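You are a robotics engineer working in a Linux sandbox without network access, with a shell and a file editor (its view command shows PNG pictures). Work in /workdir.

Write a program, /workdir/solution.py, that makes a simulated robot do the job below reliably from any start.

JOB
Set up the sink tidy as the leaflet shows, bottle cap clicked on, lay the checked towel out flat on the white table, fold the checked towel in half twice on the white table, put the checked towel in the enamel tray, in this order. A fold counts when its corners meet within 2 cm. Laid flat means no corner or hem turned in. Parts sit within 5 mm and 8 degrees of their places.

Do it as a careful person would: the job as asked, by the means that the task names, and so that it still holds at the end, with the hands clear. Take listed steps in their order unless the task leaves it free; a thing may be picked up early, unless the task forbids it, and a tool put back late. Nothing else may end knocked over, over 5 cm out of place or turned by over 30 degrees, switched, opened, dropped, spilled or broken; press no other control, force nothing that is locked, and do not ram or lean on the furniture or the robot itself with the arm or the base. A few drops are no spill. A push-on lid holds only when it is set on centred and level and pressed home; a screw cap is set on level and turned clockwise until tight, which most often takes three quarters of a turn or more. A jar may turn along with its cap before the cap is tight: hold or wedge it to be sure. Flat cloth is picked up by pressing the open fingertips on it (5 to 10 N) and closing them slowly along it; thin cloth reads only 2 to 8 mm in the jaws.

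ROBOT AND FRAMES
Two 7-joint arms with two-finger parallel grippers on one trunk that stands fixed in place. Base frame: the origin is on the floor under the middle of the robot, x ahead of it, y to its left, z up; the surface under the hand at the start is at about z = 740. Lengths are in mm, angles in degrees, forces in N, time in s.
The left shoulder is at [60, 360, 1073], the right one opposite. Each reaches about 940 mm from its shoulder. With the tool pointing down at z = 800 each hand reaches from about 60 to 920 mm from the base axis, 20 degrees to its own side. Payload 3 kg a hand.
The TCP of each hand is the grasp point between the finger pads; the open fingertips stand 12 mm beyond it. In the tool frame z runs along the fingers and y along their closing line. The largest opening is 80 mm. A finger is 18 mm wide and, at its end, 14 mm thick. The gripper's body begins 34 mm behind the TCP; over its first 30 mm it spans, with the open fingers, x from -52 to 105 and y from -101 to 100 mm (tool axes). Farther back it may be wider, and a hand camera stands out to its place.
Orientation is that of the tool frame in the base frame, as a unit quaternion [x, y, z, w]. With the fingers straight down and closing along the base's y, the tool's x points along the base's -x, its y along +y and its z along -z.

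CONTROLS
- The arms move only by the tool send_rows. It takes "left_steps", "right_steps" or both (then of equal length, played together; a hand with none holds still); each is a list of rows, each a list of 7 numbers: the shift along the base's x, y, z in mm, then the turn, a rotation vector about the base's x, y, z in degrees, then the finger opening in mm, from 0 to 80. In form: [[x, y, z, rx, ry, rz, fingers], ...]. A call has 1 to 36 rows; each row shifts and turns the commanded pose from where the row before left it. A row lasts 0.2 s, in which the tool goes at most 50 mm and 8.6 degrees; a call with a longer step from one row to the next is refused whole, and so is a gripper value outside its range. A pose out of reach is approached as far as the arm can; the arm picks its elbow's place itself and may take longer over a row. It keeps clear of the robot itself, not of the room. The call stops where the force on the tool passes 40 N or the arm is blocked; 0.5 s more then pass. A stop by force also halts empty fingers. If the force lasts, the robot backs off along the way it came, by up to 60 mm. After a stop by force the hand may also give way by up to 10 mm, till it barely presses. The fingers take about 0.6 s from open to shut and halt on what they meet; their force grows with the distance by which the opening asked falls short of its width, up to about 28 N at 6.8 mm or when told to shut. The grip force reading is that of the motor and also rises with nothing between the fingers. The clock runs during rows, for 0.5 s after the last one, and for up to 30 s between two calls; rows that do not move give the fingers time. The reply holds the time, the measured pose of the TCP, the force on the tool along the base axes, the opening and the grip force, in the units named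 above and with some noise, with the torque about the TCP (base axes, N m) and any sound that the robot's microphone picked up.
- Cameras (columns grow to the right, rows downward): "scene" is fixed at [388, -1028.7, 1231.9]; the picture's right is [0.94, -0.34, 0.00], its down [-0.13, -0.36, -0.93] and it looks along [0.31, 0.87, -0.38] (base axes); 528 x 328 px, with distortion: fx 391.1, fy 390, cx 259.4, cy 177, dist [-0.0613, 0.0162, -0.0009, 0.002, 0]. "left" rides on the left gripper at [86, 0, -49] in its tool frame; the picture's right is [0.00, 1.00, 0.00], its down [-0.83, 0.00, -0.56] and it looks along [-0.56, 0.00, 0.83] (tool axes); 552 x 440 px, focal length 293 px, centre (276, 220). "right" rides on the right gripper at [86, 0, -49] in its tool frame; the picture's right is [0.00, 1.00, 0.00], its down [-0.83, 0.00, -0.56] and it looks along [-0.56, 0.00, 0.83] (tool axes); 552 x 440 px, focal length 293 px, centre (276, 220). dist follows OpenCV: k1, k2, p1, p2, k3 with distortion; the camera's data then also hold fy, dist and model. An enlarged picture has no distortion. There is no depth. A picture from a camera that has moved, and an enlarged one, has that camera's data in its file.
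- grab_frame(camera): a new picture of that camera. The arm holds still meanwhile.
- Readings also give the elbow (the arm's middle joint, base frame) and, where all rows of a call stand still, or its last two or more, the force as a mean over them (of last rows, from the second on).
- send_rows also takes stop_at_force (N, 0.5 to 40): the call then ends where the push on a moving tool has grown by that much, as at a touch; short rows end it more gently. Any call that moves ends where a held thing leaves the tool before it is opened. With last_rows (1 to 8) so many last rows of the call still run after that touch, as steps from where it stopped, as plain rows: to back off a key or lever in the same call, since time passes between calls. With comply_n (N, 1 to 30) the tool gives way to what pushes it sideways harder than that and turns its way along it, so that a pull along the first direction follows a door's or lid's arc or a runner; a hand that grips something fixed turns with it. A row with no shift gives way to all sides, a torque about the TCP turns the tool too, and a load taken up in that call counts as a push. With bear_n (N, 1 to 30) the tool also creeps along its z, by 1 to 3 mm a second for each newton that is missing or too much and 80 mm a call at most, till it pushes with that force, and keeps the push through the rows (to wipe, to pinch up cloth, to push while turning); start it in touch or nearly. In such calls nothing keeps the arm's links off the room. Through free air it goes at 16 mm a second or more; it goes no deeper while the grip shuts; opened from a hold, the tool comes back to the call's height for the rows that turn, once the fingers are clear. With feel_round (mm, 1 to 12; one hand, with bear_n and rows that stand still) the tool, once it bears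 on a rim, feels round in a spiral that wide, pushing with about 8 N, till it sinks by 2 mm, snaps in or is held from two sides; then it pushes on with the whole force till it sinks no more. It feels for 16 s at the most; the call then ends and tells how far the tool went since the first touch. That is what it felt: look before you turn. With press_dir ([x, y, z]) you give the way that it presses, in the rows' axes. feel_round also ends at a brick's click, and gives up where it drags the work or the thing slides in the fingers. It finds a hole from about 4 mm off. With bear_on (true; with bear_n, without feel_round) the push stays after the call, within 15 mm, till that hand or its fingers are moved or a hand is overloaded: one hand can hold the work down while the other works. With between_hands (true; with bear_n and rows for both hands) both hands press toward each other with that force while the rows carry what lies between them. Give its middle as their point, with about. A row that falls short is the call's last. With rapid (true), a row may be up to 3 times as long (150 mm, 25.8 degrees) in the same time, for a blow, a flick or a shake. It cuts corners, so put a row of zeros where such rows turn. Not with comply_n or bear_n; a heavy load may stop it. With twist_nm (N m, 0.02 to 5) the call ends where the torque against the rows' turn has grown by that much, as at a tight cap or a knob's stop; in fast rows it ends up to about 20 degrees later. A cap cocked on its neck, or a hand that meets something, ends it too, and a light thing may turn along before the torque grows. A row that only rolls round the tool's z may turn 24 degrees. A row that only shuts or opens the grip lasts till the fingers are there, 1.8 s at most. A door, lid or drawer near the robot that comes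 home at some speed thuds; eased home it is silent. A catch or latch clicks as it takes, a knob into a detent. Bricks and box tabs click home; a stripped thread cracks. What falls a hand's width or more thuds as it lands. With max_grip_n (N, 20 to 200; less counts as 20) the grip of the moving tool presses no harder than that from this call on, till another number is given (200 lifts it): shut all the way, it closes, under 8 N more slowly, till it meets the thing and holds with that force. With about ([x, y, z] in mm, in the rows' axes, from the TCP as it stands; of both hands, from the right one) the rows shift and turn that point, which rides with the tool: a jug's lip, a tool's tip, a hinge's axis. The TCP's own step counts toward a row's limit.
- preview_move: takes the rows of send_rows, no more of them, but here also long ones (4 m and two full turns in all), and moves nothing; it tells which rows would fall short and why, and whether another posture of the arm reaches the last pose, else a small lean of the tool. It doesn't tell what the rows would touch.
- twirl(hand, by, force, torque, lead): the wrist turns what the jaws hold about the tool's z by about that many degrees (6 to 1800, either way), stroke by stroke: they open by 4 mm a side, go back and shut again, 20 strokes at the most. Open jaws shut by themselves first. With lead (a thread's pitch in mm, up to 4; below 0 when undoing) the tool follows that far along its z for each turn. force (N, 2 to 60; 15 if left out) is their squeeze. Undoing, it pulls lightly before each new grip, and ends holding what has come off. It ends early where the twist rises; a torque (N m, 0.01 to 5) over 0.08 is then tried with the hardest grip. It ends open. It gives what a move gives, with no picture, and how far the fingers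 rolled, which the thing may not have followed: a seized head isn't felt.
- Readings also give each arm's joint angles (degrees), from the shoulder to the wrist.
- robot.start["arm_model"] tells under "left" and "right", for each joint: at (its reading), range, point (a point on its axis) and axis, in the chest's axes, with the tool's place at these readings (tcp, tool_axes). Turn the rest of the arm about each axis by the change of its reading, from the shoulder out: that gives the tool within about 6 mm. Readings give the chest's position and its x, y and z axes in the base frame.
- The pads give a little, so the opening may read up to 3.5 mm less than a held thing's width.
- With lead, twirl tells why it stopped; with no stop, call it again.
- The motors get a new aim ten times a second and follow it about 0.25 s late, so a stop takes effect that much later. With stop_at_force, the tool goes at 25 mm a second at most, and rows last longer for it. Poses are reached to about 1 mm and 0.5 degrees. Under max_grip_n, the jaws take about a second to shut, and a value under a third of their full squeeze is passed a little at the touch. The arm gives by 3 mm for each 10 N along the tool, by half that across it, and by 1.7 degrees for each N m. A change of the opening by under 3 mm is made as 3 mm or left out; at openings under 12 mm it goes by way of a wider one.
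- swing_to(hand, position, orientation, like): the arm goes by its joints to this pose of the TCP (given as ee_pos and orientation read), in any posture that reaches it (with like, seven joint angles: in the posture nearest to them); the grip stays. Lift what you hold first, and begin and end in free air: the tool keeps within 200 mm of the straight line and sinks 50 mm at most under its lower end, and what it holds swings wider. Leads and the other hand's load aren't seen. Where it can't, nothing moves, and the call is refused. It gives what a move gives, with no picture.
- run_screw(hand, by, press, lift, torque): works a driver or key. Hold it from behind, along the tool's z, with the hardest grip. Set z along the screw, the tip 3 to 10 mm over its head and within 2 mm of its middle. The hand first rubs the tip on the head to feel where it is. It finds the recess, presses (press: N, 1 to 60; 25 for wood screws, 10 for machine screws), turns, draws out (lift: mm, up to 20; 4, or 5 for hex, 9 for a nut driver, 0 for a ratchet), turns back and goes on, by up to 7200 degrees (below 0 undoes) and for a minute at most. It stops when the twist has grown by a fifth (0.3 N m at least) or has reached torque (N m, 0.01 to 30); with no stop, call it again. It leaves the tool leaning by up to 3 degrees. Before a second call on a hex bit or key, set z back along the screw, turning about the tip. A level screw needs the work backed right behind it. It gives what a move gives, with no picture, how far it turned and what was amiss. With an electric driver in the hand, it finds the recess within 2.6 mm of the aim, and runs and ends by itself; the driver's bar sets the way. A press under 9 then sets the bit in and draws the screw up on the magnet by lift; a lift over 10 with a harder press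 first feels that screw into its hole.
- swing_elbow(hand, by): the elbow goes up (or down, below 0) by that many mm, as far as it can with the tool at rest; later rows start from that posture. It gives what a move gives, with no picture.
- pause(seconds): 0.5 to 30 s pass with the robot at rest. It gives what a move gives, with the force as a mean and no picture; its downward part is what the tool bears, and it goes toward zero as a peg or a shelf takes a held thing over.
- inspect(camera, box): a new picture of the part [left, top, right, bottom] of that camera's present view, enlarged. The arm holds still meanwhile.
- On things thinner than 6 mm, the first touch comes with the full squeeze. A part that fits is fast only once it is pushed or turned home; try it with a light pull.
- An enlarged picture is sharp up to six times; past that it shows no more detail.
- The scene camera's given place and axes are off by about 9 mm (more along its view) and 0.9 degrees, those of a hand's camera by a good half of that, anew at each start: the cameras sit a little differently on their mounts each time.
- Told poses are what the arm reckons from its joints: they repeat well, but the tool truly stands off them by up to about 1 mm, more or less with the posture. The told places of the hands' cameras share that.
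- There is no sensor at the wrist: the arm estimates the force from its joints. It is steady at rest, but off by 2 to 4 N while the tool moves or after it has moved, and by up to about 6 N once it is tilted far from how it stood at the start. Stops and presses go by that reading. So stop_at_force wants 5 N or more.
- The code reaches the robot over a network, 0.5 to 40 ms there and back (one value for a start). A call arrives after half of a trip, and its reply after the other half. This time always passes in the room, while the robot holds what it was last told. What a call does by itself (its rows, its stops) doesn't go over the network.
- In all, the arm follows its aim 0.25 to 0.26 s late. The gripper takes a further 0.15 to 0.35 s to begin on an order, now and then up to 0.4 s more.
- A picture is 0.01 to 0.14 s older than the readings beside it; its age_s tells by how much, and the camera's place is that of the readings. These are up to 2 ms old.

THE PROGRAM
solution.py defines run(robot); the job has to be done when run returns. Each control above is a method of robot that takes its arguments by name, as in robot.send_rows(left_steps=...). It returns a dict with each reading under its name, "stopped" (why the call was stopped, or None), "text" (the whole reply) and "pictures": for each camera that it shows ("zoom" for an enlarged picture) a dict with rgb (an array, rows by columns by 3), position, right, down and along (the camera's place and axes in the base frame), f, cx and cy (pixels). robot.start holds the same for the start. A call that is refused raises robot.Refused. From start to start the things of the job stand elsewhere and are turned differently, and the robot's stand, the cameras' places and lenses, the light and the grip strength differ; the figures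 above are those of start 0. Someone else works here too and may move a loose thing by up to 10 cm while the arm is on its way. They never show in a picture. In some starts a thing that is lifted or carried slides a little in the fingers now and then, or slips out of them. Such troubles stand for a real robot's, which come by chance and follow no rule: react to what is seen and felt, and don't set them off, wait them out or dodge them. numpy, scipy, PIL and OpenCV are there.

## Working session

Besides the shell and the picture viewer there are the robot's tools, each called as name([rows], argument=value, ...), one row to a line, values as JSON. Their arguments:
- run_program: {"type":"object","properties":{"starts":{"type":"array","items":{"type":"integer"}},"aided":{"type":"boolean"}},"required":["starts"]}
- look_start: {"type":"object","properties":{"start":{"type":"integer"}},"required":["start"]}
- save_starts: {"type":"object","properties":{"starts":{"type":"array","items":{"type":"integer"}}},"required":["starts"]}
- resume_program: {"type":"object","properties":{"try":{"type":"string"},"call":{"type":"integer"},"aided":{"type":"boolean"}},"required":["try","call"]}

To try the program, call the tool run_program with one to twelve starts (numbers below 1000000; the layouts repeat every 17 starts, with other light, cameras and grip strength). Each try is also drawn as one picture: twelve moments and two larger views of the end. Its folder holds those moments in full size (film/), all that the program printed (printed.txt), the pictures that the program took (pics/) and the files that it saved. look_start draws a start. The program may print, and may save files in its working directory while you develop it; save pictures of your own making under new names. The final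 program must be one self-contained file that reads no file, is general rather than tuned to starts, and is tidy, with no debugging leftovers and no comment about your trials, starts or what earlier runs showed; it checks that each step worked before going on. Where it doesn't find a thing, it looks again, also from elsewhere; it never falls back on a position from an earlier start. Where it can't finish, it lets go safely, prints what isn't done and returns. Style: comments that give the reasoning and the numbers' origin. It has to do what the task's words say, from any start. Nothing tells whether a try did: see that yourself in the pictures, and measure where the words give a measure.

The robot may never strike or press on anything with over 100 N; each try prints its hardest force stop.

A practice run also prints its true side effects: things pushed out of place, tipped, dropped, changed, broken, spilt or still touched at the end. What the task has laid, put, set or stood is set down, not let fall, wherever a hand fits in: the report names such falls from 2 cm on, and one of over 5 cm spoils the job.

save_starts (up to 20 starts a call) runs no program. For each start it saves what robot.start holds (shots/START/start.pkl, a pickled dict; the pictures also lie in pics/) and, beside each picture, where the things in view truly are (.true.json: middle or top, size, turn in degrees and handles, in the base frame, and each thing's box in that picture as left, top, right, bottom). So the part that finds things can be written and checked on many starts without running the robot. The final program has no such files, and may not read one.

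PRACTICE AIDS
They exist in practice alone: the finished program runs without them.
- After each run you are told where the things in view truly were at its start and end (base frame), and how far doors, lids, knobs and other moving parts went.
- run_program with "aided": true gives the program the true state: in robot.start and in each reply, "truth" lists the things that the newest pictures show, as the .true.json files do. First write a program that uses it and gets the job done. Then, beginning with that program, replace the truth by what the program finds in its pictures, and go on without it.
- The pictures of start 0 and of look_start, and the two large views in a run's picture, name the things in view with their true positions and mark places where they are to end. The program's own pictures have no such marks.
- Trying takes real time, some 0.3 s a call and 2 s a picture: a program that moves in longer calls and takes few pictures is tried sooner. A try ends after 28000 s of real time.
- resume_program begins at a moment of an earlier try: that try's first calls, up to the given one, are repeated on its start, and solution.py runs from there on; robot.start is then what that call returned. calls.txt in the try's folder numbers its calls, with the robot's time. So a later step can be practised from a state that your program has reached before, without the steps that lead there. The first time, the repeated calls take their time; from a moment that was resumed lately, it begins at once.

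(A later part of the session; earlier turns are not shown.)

```bash
cd /workdir && ls && ls src dev && wc -l src/*.py && cat src/g_towel.py
```

```text
__pycache__
dev
pics
runs
shots
solution.py
src
src_bak1
src_bak2
src_bak3
src_bak4
src_bak5
start0
tmp
dev:
base.py
cl.py
cl2.py
clear.py
crop.py
drop.py
drop2.py
e1.py
e2.py
e3.py
e4.py
e5.py
e55.py
e56.py
e6.py
e7.py
e8.py
e9.py
ed.py
f1.py
f2.py
f3.py
f4.py
fl.py
fl2.py
fl3.py
g1.py
h0.py
h1.py
h2.py
h3.py
info055.py
k0.py
k1.py
k2.py
k3.py
k4.py
lag.py
lag2.py
lag3.py
last.sh
lay2.py
layouts.py
ld.py
lib.py
m0.py
m1.py
mk.sh
mont.py
n1.py
n2.py
ng.py
o1.py
o2.py
o2r.py
o3.py
o3r.py
p1.py
p2.py
pin.py
pk.py
pm.py
q1.py
r.py
release.py
res.sh
rs.py
s1.py
s2.py
sim0.py
t1.py
tp.py
u1.py
u2.py
u3.py
u4.py
undef.py
v.py
v1.py
v2.py
w.py
w1.py
w2.py
w3.py
x1.py
x10.py
x11.py
x12.py
x2.py
x3.py
x4.py
x5.py
x6.py
x7.py
x8.py
x9.py

src:
a_head.py
b_rig.py
c1_shapes.py
c2_view.py
c3_find.py
c4_cloth.py
d_plan.py
e_room.py
f_tidy.py
g_towel.py
h_run.py
z_dbg.py
    66 src/a_head.py
   175 src/b_rig.py
   143 src/c1_shapes.py
   164 src/c2_view.py
   216 src/c3_find.py
    70 src/c4_cloth.py
    72 src/d_plan.py
   185 src/e_room.py
   284 src/f_tidy.py
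   502 src/g_towel.py
    22 src/h_run.py
    55 src/z_dbg.py
  1954 total
# ---- The towel ----

SIDES = (('left', 1), ('right', -1))
TOWEL_DEPTH, TOWEL_WIDTH = 354, 515  # as it lies flat
IN_TRAY = 7.5  # folded twice and on the tray's 4 mm floor, it lies as high as so many layers


class Slip(GiveUp):
    """The cloth was not caught, or left the fingers."""


def pair(middle, z, half, turn, step):
    """A leg that puts the hands on either side of a point, with their cameras outward."""
    out = half * heading(turn)
    return {'left': leaned('left', pose(middle + out, z, turn - 180)),
            'right': leaned('right', pose(middle - out, z, turn)), 'step': step}


def stacked(layers):
    """The height of the TCP at which the fingertips first touch so many layers of the cloth."""
    return TABLE + 12.6 + 1.1 * layers


class Towel:
    """The work on the towel. It is spread with its long sides along the table's front edge, about a line y."""

    def __init__(self, room):
        self.room, self.rig = room, room.rig
        self.near = room.front + 30  # x of its near hem when it lies flat
        self.hem = max(room.front + 45, 380)  # after the first fold; nearer than 380 the arms meet
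        self.line = self.clear_line()
        self.cloth = None
        self.stripes = None  # where the pattern begins at the corner that comes to lie on top
        self.tray_home = room.things['tray'].copy()

    def clear_line(self):
        """The rightmost line at which the hands, at the towel's right end, stay clear of the tidy and the leaflet."""
        for line in range(80, 400, 10):
            poses = [leaned('right', pose((x, line - 245), 765, 90)) for x in self.near + np.linspace(30, 335, 13)]
            poses += [pose((self.hem + 84, line - 255), 762, 90, -15), pose((self.hem + 84, line - 215), 770, 0)]
            if clearance(poses, hand_points(60), self.room.others('tray')).min() > 20:
                break
        return line

    def overview(self, middle, size=(TOWEL_DEPTH, TOWEL_WIDTH), layers=1):
        """Looks at the towel from above, and again at a wider field if a part of it was out of the picture."""
        self.rig.grip.update(left=80.0, right=80.0)
        low, high = middle - np.divide(size, 2), middle + np.divide(size, 2)
        for _ in range(3):
            goal = overlook('left', grid(*zip(low, high), [TABLE]), -180)
            self.room.travel({'right': self.room.park['right'], 'left': goal})
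            self.cloth = Cloth(self.room.look('left'), 1 + 1.4 * layers)
            report(self)  #D
            if not self.cloth.area:
                low, high = low - 60, high + 60
            elif self.cloth.whole:
                break
            else:
                low, high = self.cloth.outline.min(axis=0) - 35, self.cloth.outline.max(axis=0) + 35
        if not self.cloth.area:
            raise GiveUp('the towel is not to be seen')
        return self.cloth

    def hover(self, spots, opening, **waiting):
        """Brings hands over their spots; a hand without one is parked, or waits where it is told."""
        self.rig.grip.update({hand: float(opening) for hand in spots})
        goals = {hand: leaned(hand, at_height(at, 880)) for hand, at in spots.items()}
        self.room.travel({**self.room.park, **waiting, **goals})
        if any(np.abs(self.rig.aim[h] - g).max() > 12 for h, g in goals.items()): log('   HOVER missed')  #D

    def bear(self, spots, force, layers=1):
        """Lowers the fingertips onto the cloth and presses. The arm gives 1 mm for each 3.3 N and stands within 1 mm
        of where it is told, so the force reading, which is no better, only decides on the last 2 mm."""
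        rig = self.rig
        above = lambda z, step: {**{hand: at_height(at, z) for hand, at in spots.items()}, 'step': step}
        rig.move(above(815, 45), above(785, 15), above(stacked(layers) + 12, 8))
        zero = {hand: rig.force(hand)[2] for hand in spots}
        first = stacked(layers) - force / 3.3 + 0.6
        if rig.move(above(stacked(layers) + 2, 5), above(first, 2)):
            rig.move(above(first + 1, 2))
        felt = [[round(float(rig.force(h)[2] - zero[h]), 1) for h in spots]]  #D
        for _ in range(3):
            weak = [hand for hand in spots if rig.force(hand)[2] - zero[hand] < 0.75 * force]
            if weak:
                rig.shift(weak, (0, 0, -1.1))
                felt.append([round(float(rig.force(h)[2] - zero[h]), 1) for h in spots])  #D
        log('   bear', force, felt, [round(float(rig.aim[h][2]), 1) for h in spots])  #D

    def rise(self, hands, first=(0, 0, 0)):
        """Leaves the cloth, slowly at first so that it does not come along."""
        rig = self.rig
        rig.move(rig.shifted(hands, first, 8), rig.shifted(hands, np.add(first, (0, 0, 30)), 15),
                 rig.shifted(hands, np.add(first, (0, 0, 130))))

    def holds(self, hands):
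        return all(0.9 < self.rig.width(hand) < 24 for hand in hands)  # thin cloth reads 2 mm at least

    def carry(self, *legs):
        """Goes to the end of the way even after a stop, for cloth that is let go halfway may slide off the table.
        Tells whether the hands still hold it."""
        hands = [hand for hand in HANDS if hand in legs[0]]
        for _ in range(4):
            if not self.rig.move(*legs):
                break
            nearest = np.argmin([np.linalg.norm((leg[hands[0]] - self.rig.aim[hands[0]])[:3]) for leg in legs])
            legs = legs[nearest + 1:] or legs[-1:]
        return self.holds(hands)

    def pinch(self, spots, opening, force):
        """Both hands pinch up an edge. One that comes up empty tries again a little farther in."""
        rig = self.rig
        self.hover(spots, opening)
        for attempt in range(3):
            self.bear(spots, force + 2 * attempt)
            rig.jaws(list(spots), 0, max_grip_n=20)
            rig.shift(list(spots), (0, 0, 20), 10, max_grip_n=200)
            log('   held', [rig.width(h) for h in HANDS])  #D
            spots = {hand: at + np.r_[5 * unit(self.cloth.middle - at[:2]), 0, 0, 0, 0]
                     for hand, at in spots.items() if not self.holds([hand])}
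            if not spots:
                return
            rig.jaws(list(spots), opening)
        raise Slip('the towel could not be pinched up')

    def drag(self, strokes, force=4.5):
        """Shut fingertips press on the cloth and slide it; strokes gives each hand's start, way and best yaw."""
        starts, ends = {}, {}
        for hand, (start, way, yaw) in strokes.items():
            def merit(turn):
                poses = np.array([leaned(hand, pose(xy, stacked(0), yaw + turn)) for xy in (start, start + way)])
                clear = clearance(poses, hand_points(0), self.room.things).min()
                return min(clear, 15) - abs(turn) / 30 - 99 * sum(not in_reach(hand, at) for at in poses)

            yaw += max(range(-90, 91, 15), key=merit)
            poses = [leaned(hand, pose(xy, stacked(0), yaw)) for xy in (start, start + way)]
            lean = max(poses, key=lambda at: np.abs(at[4:]).sum())  # a lean that changed would change the push
            starts[hand], ends[hand] = (np.r_[at[:4], lean[4:]] for at in poses)
        self.hover(starts, 0)
        self.bear(starts, force)
        self.rig.move({**{hand: at_height(ends[hand], self.rig.aim[hand][2]) for hand in starts}, 'step': 12})
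        self.rise(list(starts))

    def corner_spots(self, back=26):
        """Pinches on the short sides, so far back from the far corners, that close along those sides."""
        spots = {}
        for hand, side in SIDES:
            corner = self.cloth.corner(1, side)
            along = self.cloth.side_from(corner, -self.cloth.ahead)
            yaw = wrap(bearing(along) + side * 90, -side * 90)
            spots[hand] = pose(self.cloth.spot_along(corner + back * along, -heading(yaw), 40), stacked(0), yaw)
        return spots

    def draw_near(self):
        """Pulls the towel along its pleats until upright fingers reach its far corners, clear of the things."""
        cloth, spots = self.cloth, self.corner_spots()

        def fits(way):
            moved = {hand: at - np.r_[way * cloth.ahead, 0, 0, 0, 0] for hand, at in spots.items()}
            return (all(in_reach(hand, at + np.r_[6, np.zeros(5)]) for hand, at in moved.items())
                    and clearance(list(moved.values()), hand_points(40), self.room.things).min() > 12)

        way = next((way for way in range(0, 200, 10) if fits(way)), 200)
        if not way:
            return
        way += 10
        hem = (cloth.corner(-1, 1) + cloth.corner(-1, -1)) / 2
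        spot = hem + max(60, self.near + way - hem[0]) * cloth.ahead
        at = lambda xy, z, step: {'right': leaned('right', pose(xy, z, cloth.turn)), 'step': step}
        self.hover({'right': at(spot, 760, 0)['right']}, 70)
        self.rig.move(at(spot, 810, 45), at(spot, 761, 13))
        self.rig.jaws(['right'], 0, max_grip_n=20)
        self.rig.move(at(spot - way * cloth.ahead, 766, 15))
        self.rig.jaws(['right'], 60, max_grip_n=200)
        self.rise(['right'])
        self.overview(cloth.middle - way * cloth.ahead, cloth.size + 50)

    def draw_out(self):
        """Pulls the far left corner sideways out of the pleats, so that a pinch there takes one layer only."""
        cloth = self.cloth
        corner = cloth.corner(1, 1)
        if np.linalg.norm(corner - cloth.corner(1, -1)) < 280:
            way = 95 * heading(max(cloth.turn, 0) + 98)
            self.drag({'left': (corner - 12 * cloth.ahead - 6 * cloth.left, way, cloth.turn - 90)}, 5)
            self.overview(cloth.middle + way / 2, cloth.size + [50, 140])

    def spread(self):
        """Lifts the towel by its far corners, pulls it taut, and draws it up over the table's front edge."""
        rig = self.rig
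        spots = self.corner_spots()
        self.pinch(spots, 40, 7)
        half = max(170, np.linalg.norm(spots['left'][:2] - spots['right'][:2]) / 2 - 10)
        both = lambda x, z, step: pair(np.array([x, self.line]), z, half, 90, step)
        rig.move(rig.shifted(HANDS, (-20, 0, 50), 20), both(560, 1120, 30))
        half = max(210, half - 10)
        rig.move(both(560, 1120, 12), stop_at_force=10)
        pulls = []
        while half < 244 and not (pulls and pulls[-1] > min(pulls) + 2.2):
            half = min(half + 6, 244)
            rig.move(both(560, 1120, 6))
            pulls.append((rig.force('right')[1] - rig.force('left')[1]) / 2)
        log('   stretch', half, np.round(pulls, 1).tolist())  #D
        half -= 3
        edge, end = self.room.front - 10, self.near + TOWEL_DEPTH - 21
        # The far hem hangs from the fingers; they come down backward, so that it trails and is not turned under.
        # Should a corner slip, the towel is laid down all the same, and the look at it calls for another round.
        self.carry(both(edge, 1110, 25), both(edge, 1030, 20), both(end - 100, 835, 22), both(end + 5, 808, 15),
                   both(end - 20, 769, 8))
        rig.jaws(HANDS, 70, max_grip_n=20)
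        self.rise(HANDS)
        self.overview(np.array([self.near + 190, self.line]), (390, 540))

    def smooth(self):
        """Slides the towel toward the robot until its near hem hangs over the edge, and back. What is turned under
        clings to the table and rolls out behind."""
        cloth = self.cloth
        way = min(cloth.corner(-1, side)[0] for _, side in SIDES) - self.room.front + 55
        self.drag({hand: (cloth.spot_along(cloth.corner(-1, side) + 85 * cloth.ahead, side * cloth.left, 20, 16),
                          -way * cloth.ahead + 5 * side * cloth.left, -side * 90) for hand, side in SIDES})
        cloth = self.overview(cloth.middle - [way - 30, 0], (330, 540))
        far = self.near + TOWEL_DEPTH
        self.drag({hand: (cloth.corner(1, side) - 13 * cloth.ahead - 14 * side * cloth.left,
                          np.array([far - cloth.corner(1, side)[0], 8 * side]), 0) for hand, side in SIDES})
        self.overview(np.array([self.near + TOWEL_DEPTH / 2, cloth.middle[1]]))

    def lies_flat(self):
        """A corner or hem that is turned in shortens a side by 30 mm or more; a wrinkle hides some of the 96 checks."""
        cloth = self.cloth
        corners = np.array([cloth.corner(*signs) for signs in ((-1, -1), (1, -1), (1, 1), (-1, 1))])
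        sides = np.linalg.norm(corners - np.roll(corners, -1, axis=0), axis=1)
        log('   flat?', sides.round().tolist(), cloth.checks, cloth.area)  #D
        return (np.abs(sides + 4 - [TOWEL_DEPTH, TOWEL_WIDTH] * 2).max() < 9 and cloth.checks >= 92
                and cloth.area > 0.95 * TOWEL_DEPTH * TOWEL_WIDTH)

    def lay_flat(self):
        for _ in range(5):
            try:
                self.draw_near()
                self.draw_out()
                self.spread()
            except Slip:
                self.start_anew()
                continue
            for _ in range(2 if self.cloth.area > 0.7 * TOWEL_DEPTH * TOWEL_WIDTH else 0):
                self.smooth()
                if self.lies_flat():
                    return
        raise GiveUp('the towel does not lie flat')

    def start_anew(self, layers=1):
        self.room.withdraw()
        self.overview(self.cloth.middle, self.cloth.size + 120, layers)

    def fold_first(self):
        """Lifted by the middles of its short sides, the towel hangs in two equal halves. It is wiped over the table's
        front edge, which presses them together, and laid down with the fold on the far side."""
        cloth, rig = self.cloth, self.rig
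        self.stripes = cloth.stripes_from(1, 1)
        ends = {hand: (cloth.corner(1, side) + cloth.corner(-1, side)) / 2 for hand, side in SIDES}
        across = unit(ends['left'] - ends['right'])
        ends = {hand: cloth.spot_along(ends[hand], side * across, 50) for hand, side in SIDES}
        middle, turn = (ends['left'] + ends['right']) / 2, bearing(across)
        half = np.linalg.norm(ends['left'] - middle)
        self.pinch({hand: pair(middle, stacked(0), half, turn, 0)[hand] for hand in HANDS}, 50, 9)
        both = lambda x, z, step: pair(np.array([x, self.line]), z, half, 90, step)
        front = self.room.front
        if not self.carry(pair(middle, 830, half, turn, 15), pair(middle, 950, half, turn, 20)):
            raise Slip('the towel left the fingers')
        self.carry(both(front - 20, 950, 20))
        self.carry(both(front - 20, 880, 15), both(front + 85, 850, 15), both(self.hem + 115, 790, 15),
                   both(self.hem + 155, 768, 8), both(self.hem + 155, 763, 4))
        rig.jaws(HANDS, 24)
        self.rise(HANDS, (18, 0, 4))
        self.overview(np.array([self.hem + 88, self.line]), (200, 530), 2)

    def is_folded(self, times):
        """Gathered ends stand up and widen the outline by 10 to 20 mm; corners that miss each other add to that."""
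        over = self.cloth.size - [TOWEL_DEPTH / 2, TOWEL_WIDTH / times]
        log('   size', times, over.round())  #D
        return -22 < over.min() and over.max() < 32

    def strip(self):
        """Of the folded towel: the middle of its right end, the directions away and to the left, and its length."""
        cloth = self.cloth
        hems = [cloth.corner(-1, side) for side in (-1, 1)]
        left = unit(hems[1] - hems[0])
        ahead = np.array([left[1], -left[0]])
        ends = [hem + 84 * ahead for hem in hems]
        ends = [end + cloth.edge(end, side * left) * side * left for end, side in zip(ends, (-1, 1))]
        return ends[0], ahead, left, (ends[1] - ends[0]) @ left

    def fold_second(self):
        """The left hand carries the strip's left end over to the right one. The inner finger pins both layers while
        the outer one gathers them. How much that takes in varies, so the strip is first drawn taut: what its right
        end then lags behind the hand is slack that the pinch has missed."""
        rig, room = self.rig, self.room
        start, ahead, left, length = self.strip()
        log('   strip', start, round(bearing(ahead), 1), length)  #D
        flap, draw, lane = 50, 36, -8

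        def at(s, z, step, aside=lane):
            return {'left': leaned('left', pose(start + s * left + aside * ahead, z, bearing(ahead))), 'step': step}

        def right_end():
            cloth = Cloth(room.look('right'), 4)
            end = [cloth.edge(start + 15 * left + a * ahead, -left) for a in (-50, -25, 0, 25, 50)]
            hem = [cloth.edge(start + s * left - 88 * ahead, -ahead) for s in (55, 65, 75)]
            return np.array([np.mean(end), np.mean(hem)])

        spot = {'left': at(length - flap / 2 + 4, stacked(0), 0)['left'] - np.r_[np.zeros(5), 2]}
        watch = viewpoint('right', np.r_[start + 30 * left, TABLE], 330, bearing(left), (0, 12, -12), room.things)
        self.hover(spot, flap + 8, right=watch)
        before = right_end()
        self.bear(spot, 10)
        rig.jaws_one_sided('left', 0, -left, 6)
        w = [rig.width('left')]  #D
        # A thick pinch is a loose roll, which opens to its full length. A thinner one is crimped, and stays shorter.
        crimp = 2 if rig.width('left') < 11 else -2
        first = length - flap + draw
        if not self.carry(at(length - flap + 4, 766, 7), at(first, 766, 8)):
            raise Slip('the end of the towel could not be pinched up')
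        moved, aside = before - right_end()
        w.append(rig.width('left'))  #D
        room.travel({'right': room.park['right']})
        last = moved + flap - (draw - moved) + 1 - crimp
        # The fold rolls along under a hand that is this high; lower, it drags the strip, higher, it leaves slack.
        top = 140
        way = [(first - 4, 0.3 * top, 15), (first - 0.2 * top, 0.7 * top, 20), (first - 0.6 * top, top, 24),
               (last + 150, top, 24), (last + 20, 32, 20), (last, 16, 10)]
        self.carry(*[at(s, 752 + up, step, lane + (aside - 4) * (first - s) / (first - last)) for s, up, step in way])
        w.append(rig.width('left'))  #D
        rig.jaws_one_sided('left', 30, left, 10)
        rig.shift(['left'], (0, 0, 130), 30)
        rel(self, f"{w} slack {draw - moved:.0f} aside {aside:.0f} opened"); print('w', w[-1], end=' ')  #D
        start = start + moved * left + aside * ahead
        self.stroke(start, ahead, left)
        self.overview(start + 128 * left, (230, 320), 4)

    def stroke(self, start, ahead, left):
        """The gathered end may be left lying backward. While the left hand pins the fold, the right one brushes it
        over with fingers just above the cloth, and then wipes toward the corners."""
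        rig = self.rig

        def over(s, aside, z, step):  # tipped outward, the hands can come within 138 mm of each other
            return {'right': pose(start + s * left + aside * ahead, z, bearing(left), -15 * np.clip(s / 100, 0, 1)),
                    'step': step}

        pin = {'left': pose(start + 232 * left, stacked(0), bearing(left) - 180, -15)}
        self.hover({**pin, 'right': over(20, 0, 0, 0)['right']}, 70)
        self.bear(pin, 10, 4)
        for first, last, z in ((0, 0, 760), (20, 35, 760), (-20, -35, 760), (5, -35, 757.5)):
            rig.move(over(100, first, 795, 30), over(100, first, 766, 15), over(100, first, z, 5),
                     over(0, last, z, 10), over(-8, last, 800, 15))
        self.rise(HANDS)

    def pinch_top(self, spot, opening, layers):
        """The lightest press that gathers anything takes the top layer alone. Gives the height at which it bore."""
        rig = self.rig
        self.hover({'left': spot}, opening)
        for force in (2.5, 4.5, 6.5):
            rig.jaws(['left'], opening)
            self.bear({'left': spot}, force, layers + 0.5)
            borne = rig.aim['left'][2]
            rig.jaws(['left'], 0, max_grip_n=20)
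            log('   top', rig.width('left'))  #D
            if self.holds(['left']):
                break
            rig.shift(['left'], (0, 0, 30), 10)
        return borne

    def even_out(self, layers):
        """The top layer runs round the outside of the last fold and may end short of the others, which its pattern
        shows. It is then pinched up near its corner and drawn out. Fingers that open while they still press iron the
        pinch out again."""
        rig, opening, inset = self.rig, 56, 14
        for worst in (13, 16, 18):
            cloth = self.cloth
            lag = wrap(cloth.stripes_from(-1, -1) - self.stripes + 1, 19, cloth.REPEAT)
            log('   lag', round(lag, 1))  #D
            if lag < worst:
                return
            spot = cloth.corner(-1, -1) + 50 * cloth.ahead + (lag + inset) * cloth.left

            def at(out, z, step=4):
                return {'left': leaned('left', pose(spot - out * cloth.left, z, cloth.turn - 90)), 'step': step}

            z = self.pinch_top(at(0, stacked(layers))['left'], opening, layers)
            if 0.9 < rig.width('left') < 9:
                self.carry(at(0, z + 8), at(lag - 3, z + 8), at(lag - 3, z - 1.5))
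            else:  # a thicker pinch has more layers, and leaves a crease that would take them along again
                inset += 35
            rig.open_slowly('left', opening)
            self.rise(['left'])
            self.overview(cloth.middle, (230, 320), layers)

    def slide_tray(self, *places):
        """The left hand takes the tray by the middle of its leading long rim and draws it through the places, that
        rim a little raised so that it cannot catch in the gap between the tables."""
        rig, room = self.rig, self.room

        def grip(place, z, step):
            return {'left': leaned('left', pose(place[:2] + 116 * heading(place[3] + side), z, place[3] + turn)),
                    'step': step}

        def seen():
            if room.confirm('tray', [room.look('left')]):
                return True
            room.find('tray', room.things['tray'][:2])
            return False

        for _ in range(4):
            tray = room.things['tray']
            tray[3] = wrap(tray[3], places[-1][3], 180)
            side = 0 if (places[-1] - tray)[:2] @ heading(tray[3]) > 0 else 180
            halfway = (tray + places[-1]) / 2
            turn = wrap(halfway[3] + 90, middle_yaw('left', halfway), 180) - halfway[3]
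            self.hover({'left': grip(tray, 767, 0)['left']}, 24)
            if not seen():
                continue
            tray = room.things['tray']
            if not rig.move(grip(tray, 800, 45), grip(tray, 767, 17)):
                rig.jaws(['left'], 0, max_grip_n=200)
                log('   rim', rig.width('left'))  #D
                way = [grip(place, 772, 22) for place in places]
                if self.holds(['left']) and not rig.move(grip(tray, 772, 5), *way):
                    rig.move(grip(places[-1], 767, 5))
                    room.things['tray'] = places[-1].copy()
                rig.jaws(['left'], 24)
            rig.shift(['left'], (0, 0, 130))
            seen()
            tray_truth(self)  #D
            miss = room.things['tray'] - places[-1]
            if np.linalg.norm(miss[:2]) < 10 and abs(wrap(miss[3], 0, 180)) < 5:
                return
            places = places[-1:]
        raise GiveUp('the tray cannot be slid')

    def make_room(self):
        """The tray is slid aside if it stands where the flat towel is to lie."""
        tray = self.room.things['tray']
        right = to_base(tray, grid([-116, 116], [-158, 158], [0]))[:, 1].min()
        if right < self.line + 290:
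            self.slide_tray(tray + np.r_[0, self.line + 295 - right, 0, 0, 0, 0])

    def load(self):
        """Lifted high, the layers would fan apart. So the tray is brought alongside, and the towel is taken by its
        last fold and drawn in low over the rim."""
        rig = self.rig
        ahead, left = self.cloth.ahead, self.cloth.left

        def fold():
            near = self.cloth.middle + TOWEL_WIDTH / 4 * left
            return near + self.cloth.edge(near, left) * left

        turn = wrap(bearing(ahead), self.tray_home[3], 180)
        self.slide_tray(*[np.r_[fold() + (gap + 158) * left, TABLE, turn, 0, 0] for gap in (90, 55)])
        tray = self.room.things['tray']
        at = lambda xy, z, step: {'left': leaned('left', pose(xy, z, bearing(ahead))), 'step': step}
        # The less is gathered, the less the layers shift; more is taken only if the fold does not stay in the jaws.
        for inner in (16, 18, 21, 25, 30):
            hold, opening = fold() - inner * left, inner + 14
            spot = {'left': at(hold + opening / 2 * left, stacked(0), 0)['left'] - np.r_[np.zeros(5), 2]}
            self.hover(spot, opening)
            self.bear(spot, 8, 2)
            rig.jaws_one_sided('left', 0, -left, 6)
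            log('   tube', inner, rig.width('left'))  #D
            if self.carry(at(hold + 5 * left, 790, 10)):
                break
            self.start_anew(4)
        else:
            raise GiveUp('the folded towel cannot be picked up')
        end = tray[:2] + (TOWEL_WIDTH / 4 - inner + 10) * left
        self.carry(at(hold + 25 * left, 806, 10), at(end - 60 * left, 806, 16), at(end, 776, 10))
        log('   dragged', rig.width('left'))  #D
        rig.jaws(['left'], 30)
        self.rise(['left'], (*(12 * left), 4))
        self.overview(tray[:2], (270, 360), IN_TRAY)

    def fold_twice(self):
        """Each round goes on from what the last look has shown."""
        for _ in range(6):
            try:
                if self.is_folded(1):
                    self.fold_second()
                    if self.is_folded(2):
                        return self.even_out(4)
                elif self.lies_flat():
                    self.fold_first()
                else:
                    self.lay_flat()
            except Slip:
                self.start_anew()
        raise GiveUp('the folds did not come out')

    def put_in_tray(self):
        self.load()
        self.even_out(IN_TRAY)
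        self.slide_tray(self.tray_home)
        tray = self.room.things['tray']
        outline = self.overview(tray[:2], (330, 400), IN_TRAY).outline
        log('   in tray', np.abs(to_own(tray, np.c_[outline, np.zeros(len(outline))])).max(axis=0)[:2].round())  #D
        if distance_to('tray', tray, np.c_[outline, np.full(len(outline), TABLE + 10)]).max() > 8:
            raise GiveUp('the towel is not all in the tray')
```

```bash
cd /workdir && cat src/f_tidy.py src/h_run.py src/a_head.py
```

```text
# ---- The sink tidy ----

DEPTHS = {'sponge': 26, 'cup': 26, 'brush': 62, 'bottle': 26, 'cap': 14}  # how far each goes in, or on
GRIP_HEIGHTS = {'sponge': 49, 'cup': 62, 'brush': 90, 'bottle': 112, 'cap': 16}  # near the top, to clear the others
# How far from its foot the jaws can hold a part that has fallen, the best first.
WAISTS = {'sponge': [28], 'cup': [48, 33, 18], 'brush': [66, 90, 25], 'bottle': [72, 45, 20, 111], 'cap': [9]}
# The jaws' opening to take a part, some 12 mm clear on each side, and the smaller one to let it go among the others.
OPENINGS = {'sponge': (45, 36), 'cup': (76, 64), 'brush': (56, 44), 'bottle': (48, 40), 'cap': (54, 44)}


def grip_pose(name, place, grip):
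    """A grip is a shift along the part's length, the hand's yaw from the part's, and the hand's pitch and roll."""
    along, turn, pitch, roll = grip
    xy = place[:2] + along * heading(place[3])
    return pose(xy, place[2] + GRIP_HEIGHTS[name], wrap(place[3] + turn, middle_yaw('right', xy)), pitch, roll)


class Assembly:
    """The right hand sets up the sink tidy."""

    def __init__(self, room):
        self.room, self.rig = room, room.rig

    def seat(self, name):
        """The part's place in the tidy. The cap goes where the bottle really stands, within the play of its hole."""
        place = in_tidy(self.room.things['tidy'], name)
        return np.r_[self.room.things['bottle'][:2], place[2:]] if name == 'cap' else place

    def merits(self, name, place, grips, opening):
        """Grips are good that clear the other things and are in easy reach, there and well above."""
        poses = np.array([grip_pose(name, place, grip) for grip in grips])
        clear = np.minimum(clearance(poses, hand_points(opening), self.room.others(name)), 16)
        reached = [in_reach('right', at) and in_reach('right', at + 130 * UP) for at in poses]
        twist = poses[:, 3] - middle_yaw('right', place)
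        return np.where(reached, clear, -999) - np.abs(twist + 30) / 60 - np.maximum(np.abs(twist) - 145, 0) / 3

    def plan(self, name):
        """The grips on the part where it stands and at its seat. A round part may be turned on the way, and a sponge
        that is taken askew turns to lie along the pads."""
        flat = name == 'sponge'
        turns = [side + off for side in (0, 180) for off in range(-20, 21, 10)] if flat else range(0, 360, 10)
        grips = np.array([(along, turn, pitch, roll) for along in ((0, -22, 22) if flat else (0,)) for turn in turns
                          for pitch in (0, 12, -12, 22, 32) for roll in (range(-18, 19, 9) if flat else (0,))], float)
        along, turn, pitch, roll = grips.T
        askew = np.abs(wrap(turn, 0, 180)) * flat
        here = self.merits(name, self.room.things[name], grips, OPENINGS[name][0]) - askew / 5 - np.abs(roll) / 4
        there = self.merits(name, self.seat(name), grips, OPENINGS[name][1]) - 99 * (askew + np.abs(roll))
        leeway = {'sponge': 20, 'bottle': 0}.get(name, 180)
        alike = (along[:, None] == along) & (pitch[:, None] == pitch) & (np.abs(wrap(turn[:, None] - turn)) <= leeway)
        merit = np.minimum.outer(here, there) + 0.2 * np.maximum.outer(here, there)
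        merit -= np.abs(pitch) / 5 + np.abs(along) / 8  # upright and in the middle is best
        first, last = np.unravel_index(np.where(alike, merit, -np.inf).argmax(), merit.shape)
        log('  plan', name, grips[first], grips[last], round(here[first], 1), round(there[last], 1))  #D
        if min(here[first], there[last]) < -25:
            raise GiveUp(f'there is no room to take the {name}')
        return grips[first], grips[last]

    def read_label(self):
        """Goes round the bottle until an end of its label has been seen well."""
        room, views, lead = self.room, [], 0
        for view in room.orbit('right', room.things['bottle'][:3] + [0, 0, 50], 210, 4, (-12, 0, 15, 30, 42)):
            views.append(view)
            if not room.confirm('bottle', views):
                return False
            room.things['bottle'][3], lead = label_yaw(room.things['bottle'], views, room.others('bottle'))
            if lead > 1.5:
                break
        return lead > 0.3

    def carry(self, name, load, goal):
        """Takes the held part, given as points in the tool frame, to the goal, no higher than the things on the way
        demand. Tells whether it arrived."""
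        rig = self.rig
        points = np.vstack([hand_points(rig.width('right')), load])
        things = {**self.room.others(name), 'table': TABLE_TOP + 10 * UP}
        for _ in range(3):
            start = rig.aim['right']
            count = 3 + int(max(np.linalg.norm((goal - start)[:2]) / 28, np.abs(goal - start)[3:].sum() / 8))
            way = np.linspace(at_height(start, min(start[2], goal[2])), at_height(goal, min(start[2], goal[2])), count)
            for at in way:
                while at[2] < 1100 and clearance(at, points, things)[0] < 9:
                    at[2] += 5
            heights = ndimage.maximum_filter1d(np.maximum(way[:, 2], np.r_[start[2], np.zeros(count - 2), goal[2]]), 3)
            way[:, 2] = np.minimum(np.maximum.accumulate(heights), np.maximum.accumulate(heights[::-1])[::-1])
            stopped = rig.move(*[{'right': at, 'step': 30} for at in (*way, goal)])
            if not stopped or not self.holds() or 'force' in stopped or 'blocked' in stopped:
                break
        say(rig, 'carried', ['right'])  #D
        return not stopped and self.holds()

    def holds(self):
        return self.rig.width('right') > 8  # the squeezed sponge is the thinnest part, at 13 mm

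    def take(self, pick):
        """Comes down from above and shuts the jaws; tells whether the part is in them."""
        if self.rig.go('right', pick + 20 * UP, 25):
            return False
        self.rig.trim('right')
        if self.rig.go('right', pick, 10):
            return False
        self.rig.jaws(['right'], 0, max_grip_n=200)
        say(self.rig, 'gripped', ['right']); log('    off', (self.rig.measured('right') - pick)[:3].round(1))  #D
        return self.holds()

    def lower(self, goal):
        """Goes down to a little below the goal, or till the part touches; gives the height that is then left."""
        self.rig.go('right', goal - 3 * UP, 4, stop_at_force=8)
        log('   lowered', (self.rig.measured('right') - goal)[:3].round(1))  #D
        return self.rig.measured('right')[2] - goal[2]

    def insert(self, name, goal):
        """Lowers the part into its seat. The holes leave about 1.3 mm of play, so after a touch on the rim it is lifted
        and tried a little to each side; rubbing round on the rim would push the light tidy away."""
        rig = self.rig
        for aside in ((0, 0), *2 * circle(6)[[0, 3, 1, 4, 2, 5]]):
            aim = goal + np.r_[aside, np.zeros(4)]
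            clear = goal[2] + DEPTHS[name] + 6
            rig.move({'right': at_height(rig.aim['right'], max(clear, rig.aim['right'][2])), 'step': 10},
                     {'right': at_height(aim, clear), 'step': 10})
            rig.trim('right')
            if self.lower(aim) < 0.45 * DEPTHS[name]:
                return self.holds()
        return False

    def press_home(self):
        """Presses the cap down until it has clicked. Push fits take up to 30 N, and the robot stops itself at 40."""
        for force in (24, 32, 32):
            self.rig.shift(['right'], (0, 0, -14), 1.5, stop_at_force=force)
            say(self.rig, 'pressed', ['right'])  #D
            if 'snap' in self.rig.heard:
                return
        raise GiveUp('the cap does not click')

    def let_go(self, opening):
        self.rig.jaws(['right'], opening)
        at = self.rig.aim['right']
        self.rig.move({'right': at + 30 * UP, 'step': 15}, {'right': leaned('right', at_height(at, 945))})

    def put(self, name):
        """One attempt to bring a standing part to its seat; tells whether it went in."""
        room, rig = self.room, self.rig
        if name == 'bottle' and not self.read_label():
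            return False
        first, last = self.plan(name)
        wide, narrow = OPENINGS[name]
        rig.grip['right'] = float(wide)
        if not (room.travel({'right': grip_pose(name, room.things[name], first) + 70 * UP})
                and room.confirm(name, [room.look('right')])):
            return False
        errors(room, name)  #D
        pick = grip_pose(name, room.things[name], first)
        seat, above = self.seat(name), (DEPTHS[name] + 16) * UP
        goal = grip_pose(name, seat, last)
        load = in_tool(goal, to_base(seat, hull_of(name)))
        if self.take(pick) and self.carry(name, load, goal + above):
            tidy, others = room.things['tidy'], {**room.others('tidy'), name: seat + above}
            place, met = fit('tidy', tidy, [room.look('right')], others, loose('tidy'))
            log('   tidy', (place - tidy)[[0, 1, 3]].round(1), round(met, 2), 'true', seated(rig, name))  #D
            rig.heard = ''
            if met > 0.45 and np.linalg.norm((place - tidy)[:2]) < 6 and self.insert(name, goal):
                if name == 'cap':
                    self.press_home()
                room.things[name] = seat + np.r_[(rig.measured('right') - goal)[:2], np.zeros(4)]
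                self.let_go(narrow)
                return True
            # The seat is not as it was seen, so the part goes back while the tidy is looked at anew.
            if self.holds():
                self.carry(name, load, pick + 16 * UP)
        self.set_down(name, pick, wide)
        if not room.confirm('tidy', list(room.orbit('right', room.things['tidy'][:3] + [0, 0, 30], 240, 3))):
            room.find('tidy', room.things['tidy'][:2])
        return False

    def set_down(self, name, goal, opening):
        """Lowers what the jaws still hold before they open, and notes where the part is to be sought."""
        at = self.rig.aim['right']
        if self.holds() and self.rig.grip['right'] == 0:
            self.lower(at_height(at, min(at[2], goal[2])))
        self.room.things[name] = np.r_[at[:2], TABLE, 0, 0, 0]
        self.let_go(opening)

    def is_seated(self, name):
        """Looks from where the hand has let go. The sponge can stick with one end up, which shows only from the side.
        The bottle may have turned in the fingers, so its label is read again."""
        room, seat = self.room, self.seat(name)
        if name == 'sponge':
            views, free = list(room.orbit('right', seat[:3] + [0, 0, 40], 210, 4)), (0, 1, 2, 3, 4)
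        else:
            views, free = [room.look('right')], loose(name)
        place, met = fit(name, room.things[name], views, room.others(name), free)
        log('   SEATED', name, (place - seat)[:5].round(1).tolist(), round(met, 2), seated(self.rig, name))  #D
        # Once a part is down in its hole it cannot be farther off than the play; the brush has 5 mm in its cup.
        off = np.linalg.norm((place - seat)[:3])
        if met < 0.35 or off > {'sponge': 9, 'brush': 8}.get(name, 5) or tilt_of(place) > 7:
            return False
        return name != 'bottle' or not self.read_label() or abs(wrap(room.things[name][3] - seat[3])) < 7

    def rightings(self, name):
        """Ways to take a part however it lies, the best first: the grip, the opening, the part's points in the tool
        frame, the height and pitch at which to set it down, and the change from there to the next grip. With the jaws'
        closing line level and across the part, a change of pitch stands it up. Where there is no room or reach for
        that, the part is only moved, to where the next grip can do it."""
        things = self.room.things
        axes, hull = axes_of(things[name]), to_base(things[name], hull_of(name))
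        obstacles = {**things, 'table': TABLE_TOP - 3 * UP, 'tidy': things['tidy'] - 3 * UP}  # fingertips may come near
        ups = [axes[:, 2]]
        if name == 'sponge' and things[name][4:].any():  # too long for the jaws, it is first stood on end if flat
            ups = [up for up in np.outer((1, -1), axes[:, 0 if abs(axes[2, 1]) > 0.35 else 2]) if up[2] > -0.15]
        ways = []
        for (rank, waist), up, turn, pitch in itertools.product(enumerate(WAISTS[name]), ups, range(0, 360, 15),
                                                                range(-30, 61, 5)):
            hold = to_base(things[name], np.array([0, 0, waist]))
            if name == 'sponge':
                hold = np.r_[(hold + 14 * up)[:2], hull[:, 2].max() - 19]
            yaw = wrap(bearing(up) + turn, middle_yaw('right', hold))
            pick = pose(hold, max(hold[2], hull[:, 2].min() + 17), yaw, pitch)
            width = np.ptp(hull[:, :2] @ heading(yaw + 90))
            hand, load = hand_points(min(width + 24, 80)), in_tool(pick, hull)
            clear = clearance(pick, hand, obstacles)[0] if width < 68 and may_tip('right', pick) else 0
            tilt = np.degrees(np.arccos(np.clip(up[2], -1, 1)))
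            # The hand tips by 100 degrees at most; the cap settles on its foot from the 30 that are then left.
            for tip in {0, {0: -1, 180: 1}.get(turn, 0) * min(tilt, 100)} if clear > 3 else ():
                goal = pose((0, 0), TABLE, 0, pitch + tip)
                part_low, hand_low = (attitude(goal).apply(points)[:, 2].min() for points in (load, hand))
                fall = max(part_low - hand_low + 2, 0)
                merit = (min(clear, 10) - fall - (abs(pitch) + abs(goal[4])) / 10 + 60 * bool(tip)
                         - abs(wrap(turn, 0, 180)) / 30 - 4 * rank)
                later = pose((0, 0), 0, 180 - turn, -25 - pitch) * (tilt > 0 and not tip)
                if fall < (24 if name == 'cap' else 12) and -40 <= goal[4] <= 76:
                    ways.append((merit, pick, min(width + 24, 80), load, goal + (fall - part_low) * UP, later))
        return [way[1:] for way in sorted(ways, key=lambda way: -way[0])]

    def stand_free(self, name):
        """Takes a part, turns it upright, and sets it down on a free spot. Tells whether there was a way to try."""
        room, rig = self.room, self.rig
        others = room.others(name)
        spots = plan_grid((room.front + 70, room.right + 70), (min(room.front + 400, 730), -170), 30)
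        for pick, opening, load, goal, later in self.rightings(name)[:60:4]:
            goals = np.array([pose(xy, goal[2], pick[3] + turn, goal[4]) for xy in spots for turn in range(0, 360, 30)])
            merit = np.minimum(clearance(goals, load, others), 100) / 2
            for poses in (goals + later, goals):
                poses[:, 3] = [wrap(at[3], middle_yaw('right', at)) for at in poses]
                merit += 2 * np.minimum(clearance(poses, np.vstack([hand_points(opening), WRIST_POINTS]), others), 15)
                merit -= [0 if may_tip('right', at) else 999 for at in poses]
            merit -= np.linalg.norm(goals[:, :2] - pick[:2], axis=1) / 20 + np.abs(goals[:, 3] - pick[3]) / 15
            goal = goals[merit.argmax()]
            log('  stand', name, room.things[name].round().tolist(), pick.round().tolist(), goal.round().tolist(), round(merit.max()))  #D
            if rig.reaches('right', [pick + 80 * UP, pick, pick + 60 * UP, goal + 60 * UP, goal]):
                break
        else:
            log('  no way', name, room.things[name].round().tolist())  #D
            return False
        rig.grip['right'] = float(opening)
        if room.travel({'right': pick + 80 * UP}):
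            if self.take(pick):
                self.carry(name, load, goal + 16 * UP)
            self.set_down(name, goal, opening)
        return True

    def make_way(self, name):
        """A fallen part has come to lie against another one, so that one is moved off."""
        room = self.room
        hull = to_base(room.things[name], hull_of(name))
        gaps = {part: distance_to(part, room.things[part], hull).min() for part in SEATS
                if part != name and part not in room.seated}
        for part in sorted(gaps, key=gaps.get):
            if gaps[part] < 90 and self.stand_free(part):
                room.find(part, room.things[part][:2])
                return

    def build(self):
        """Part by part, in the leaflet's order. Whatever went wrong, the next round begins by finding the part."""
        room = self.room
        for name in SEATS:
            for _ in range(12):
                if not room.things[name][4:].any():
                    if self.put(name) and self.is_seated(name):
                        break
                elif not self.stand_free(name):
                    self.make_way(name)
                room.find(name, room.things[name][:2])
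            else:
                raise GiveUp(f'the {name} is not in its place')
            room.seated.append(name)


# ---- The job ----

def run(robot):
    room = Room(robot)
    to_do = ['setting up the sink tidy', 'laying the towel flat', 'folding it twice', 'putting it in the tray']
    try:
        room.survey()
        Assembly(room).build()
        say(room.rig, 'built'); print([seated(room.rig, n)[1:] for n in SEATS])  #D
        to_do.pop(0)
        towel = Towel(room)
        towel.make_room()
        towel.overview(room.towel, (420, 330))
        for step in (towel.lay_flat, towel.fold_twice, towel.put_in_tray):
            step()
            to_do.pop(0)
    except (GiveUp, robot.Refused) as trouble:
        print(f'Not done: {", ".join(to_do)}; {trouble}.')
        log('GAVE UP', trouble)  #D
    room.withdraw()
"""Sets up the sink tidy as its leaflet shows, lays the checked towel flat, folds it twice and puts it in the tray.

Everything is found with the two hand cameras. Colours tell roughly where a thing is; the outline of its known shape
is then fitted to the edges in several pictures, which gives its place to a fraction of a millimetre. The same fit
tells how each camera really sits on its hand.

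The right hand puts the parts into the tidy and looks at each one afterward. A part that was moved or has slipped is
sought anew, and stood up if it has fallen. Both hands spread the towel and make the first fold, with the table's
front edge to flatten it. The left hand makes the second fold and draws the towel into the tray, which is slid
alongside for that and then back to its place. After each step the towel is looked at and measured.

Lengths are in mm, angles in degrees and forces in N, in the base frame. The robot's sizes and limits come from its
description and its arm model; those of the things are measured. A hand's pose is (x, y, z, yaw, pitch, roll), counted
from fingers that point straight down and close along y.
"""
import itertools

import cv2
import numpy as np
from scipy import ndimage
from scipy.optimize import least_squares
from scipy.spatial.transform import Rotation

TABLE = 740.0
HANDS = ('left', 'right')
SHOULDER = {'left': np.array([60.0, 360.0]), 'right': np.array([60.0, -360.0])}
SHOULDER_HEIGHT = 1073.0
FINGERS_DOWN = Rotation.from_quat([0, 1, 0, 0])
UP = np.array([0, 0, 1.0, 0, 0, 0])  # added to a pose or a place
CAMERA_AT = np.array([86.0, 0.0, -49.0])  # in the tool frame
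CAMERA_AXES = np.array([[0, 1, 0], [-0.8255, 0, -0.5644], [-0.5644, 0, 0.8255]]).T  # right, down, along


class GiveUp(Exception):
    """A step could not be done."""


def heading(degrees):
    return np.array([np.cos(np.radians(degrees)), np.sin(np.radians(degrees))])


def bearing(vector):
    return np.degrees(np.arctan2(vector[1], vector[0]))


def wrap(angle, middle=0.0, period=360.0):
    """The angle, changed by whole periods to lie nearest to middle."""
    return (angle - middle + period / 2) % period - period / 2 + middle


def unit(vector):
    return vector / np.linalg.norm(vector)


def pose(xy, z, yaw, pitch=0.0, roll=0.0):
    return np.array([xy[0], xy[1], z, yaw, pitch, roll], float)


def at_height(at, z):
    return np.r_[at[:2], z, at[3:]]


def attitude(at):
    return Rotation.from_euler('ZYX', at[3:], degrees=True) * FINGERS_DOWN
```

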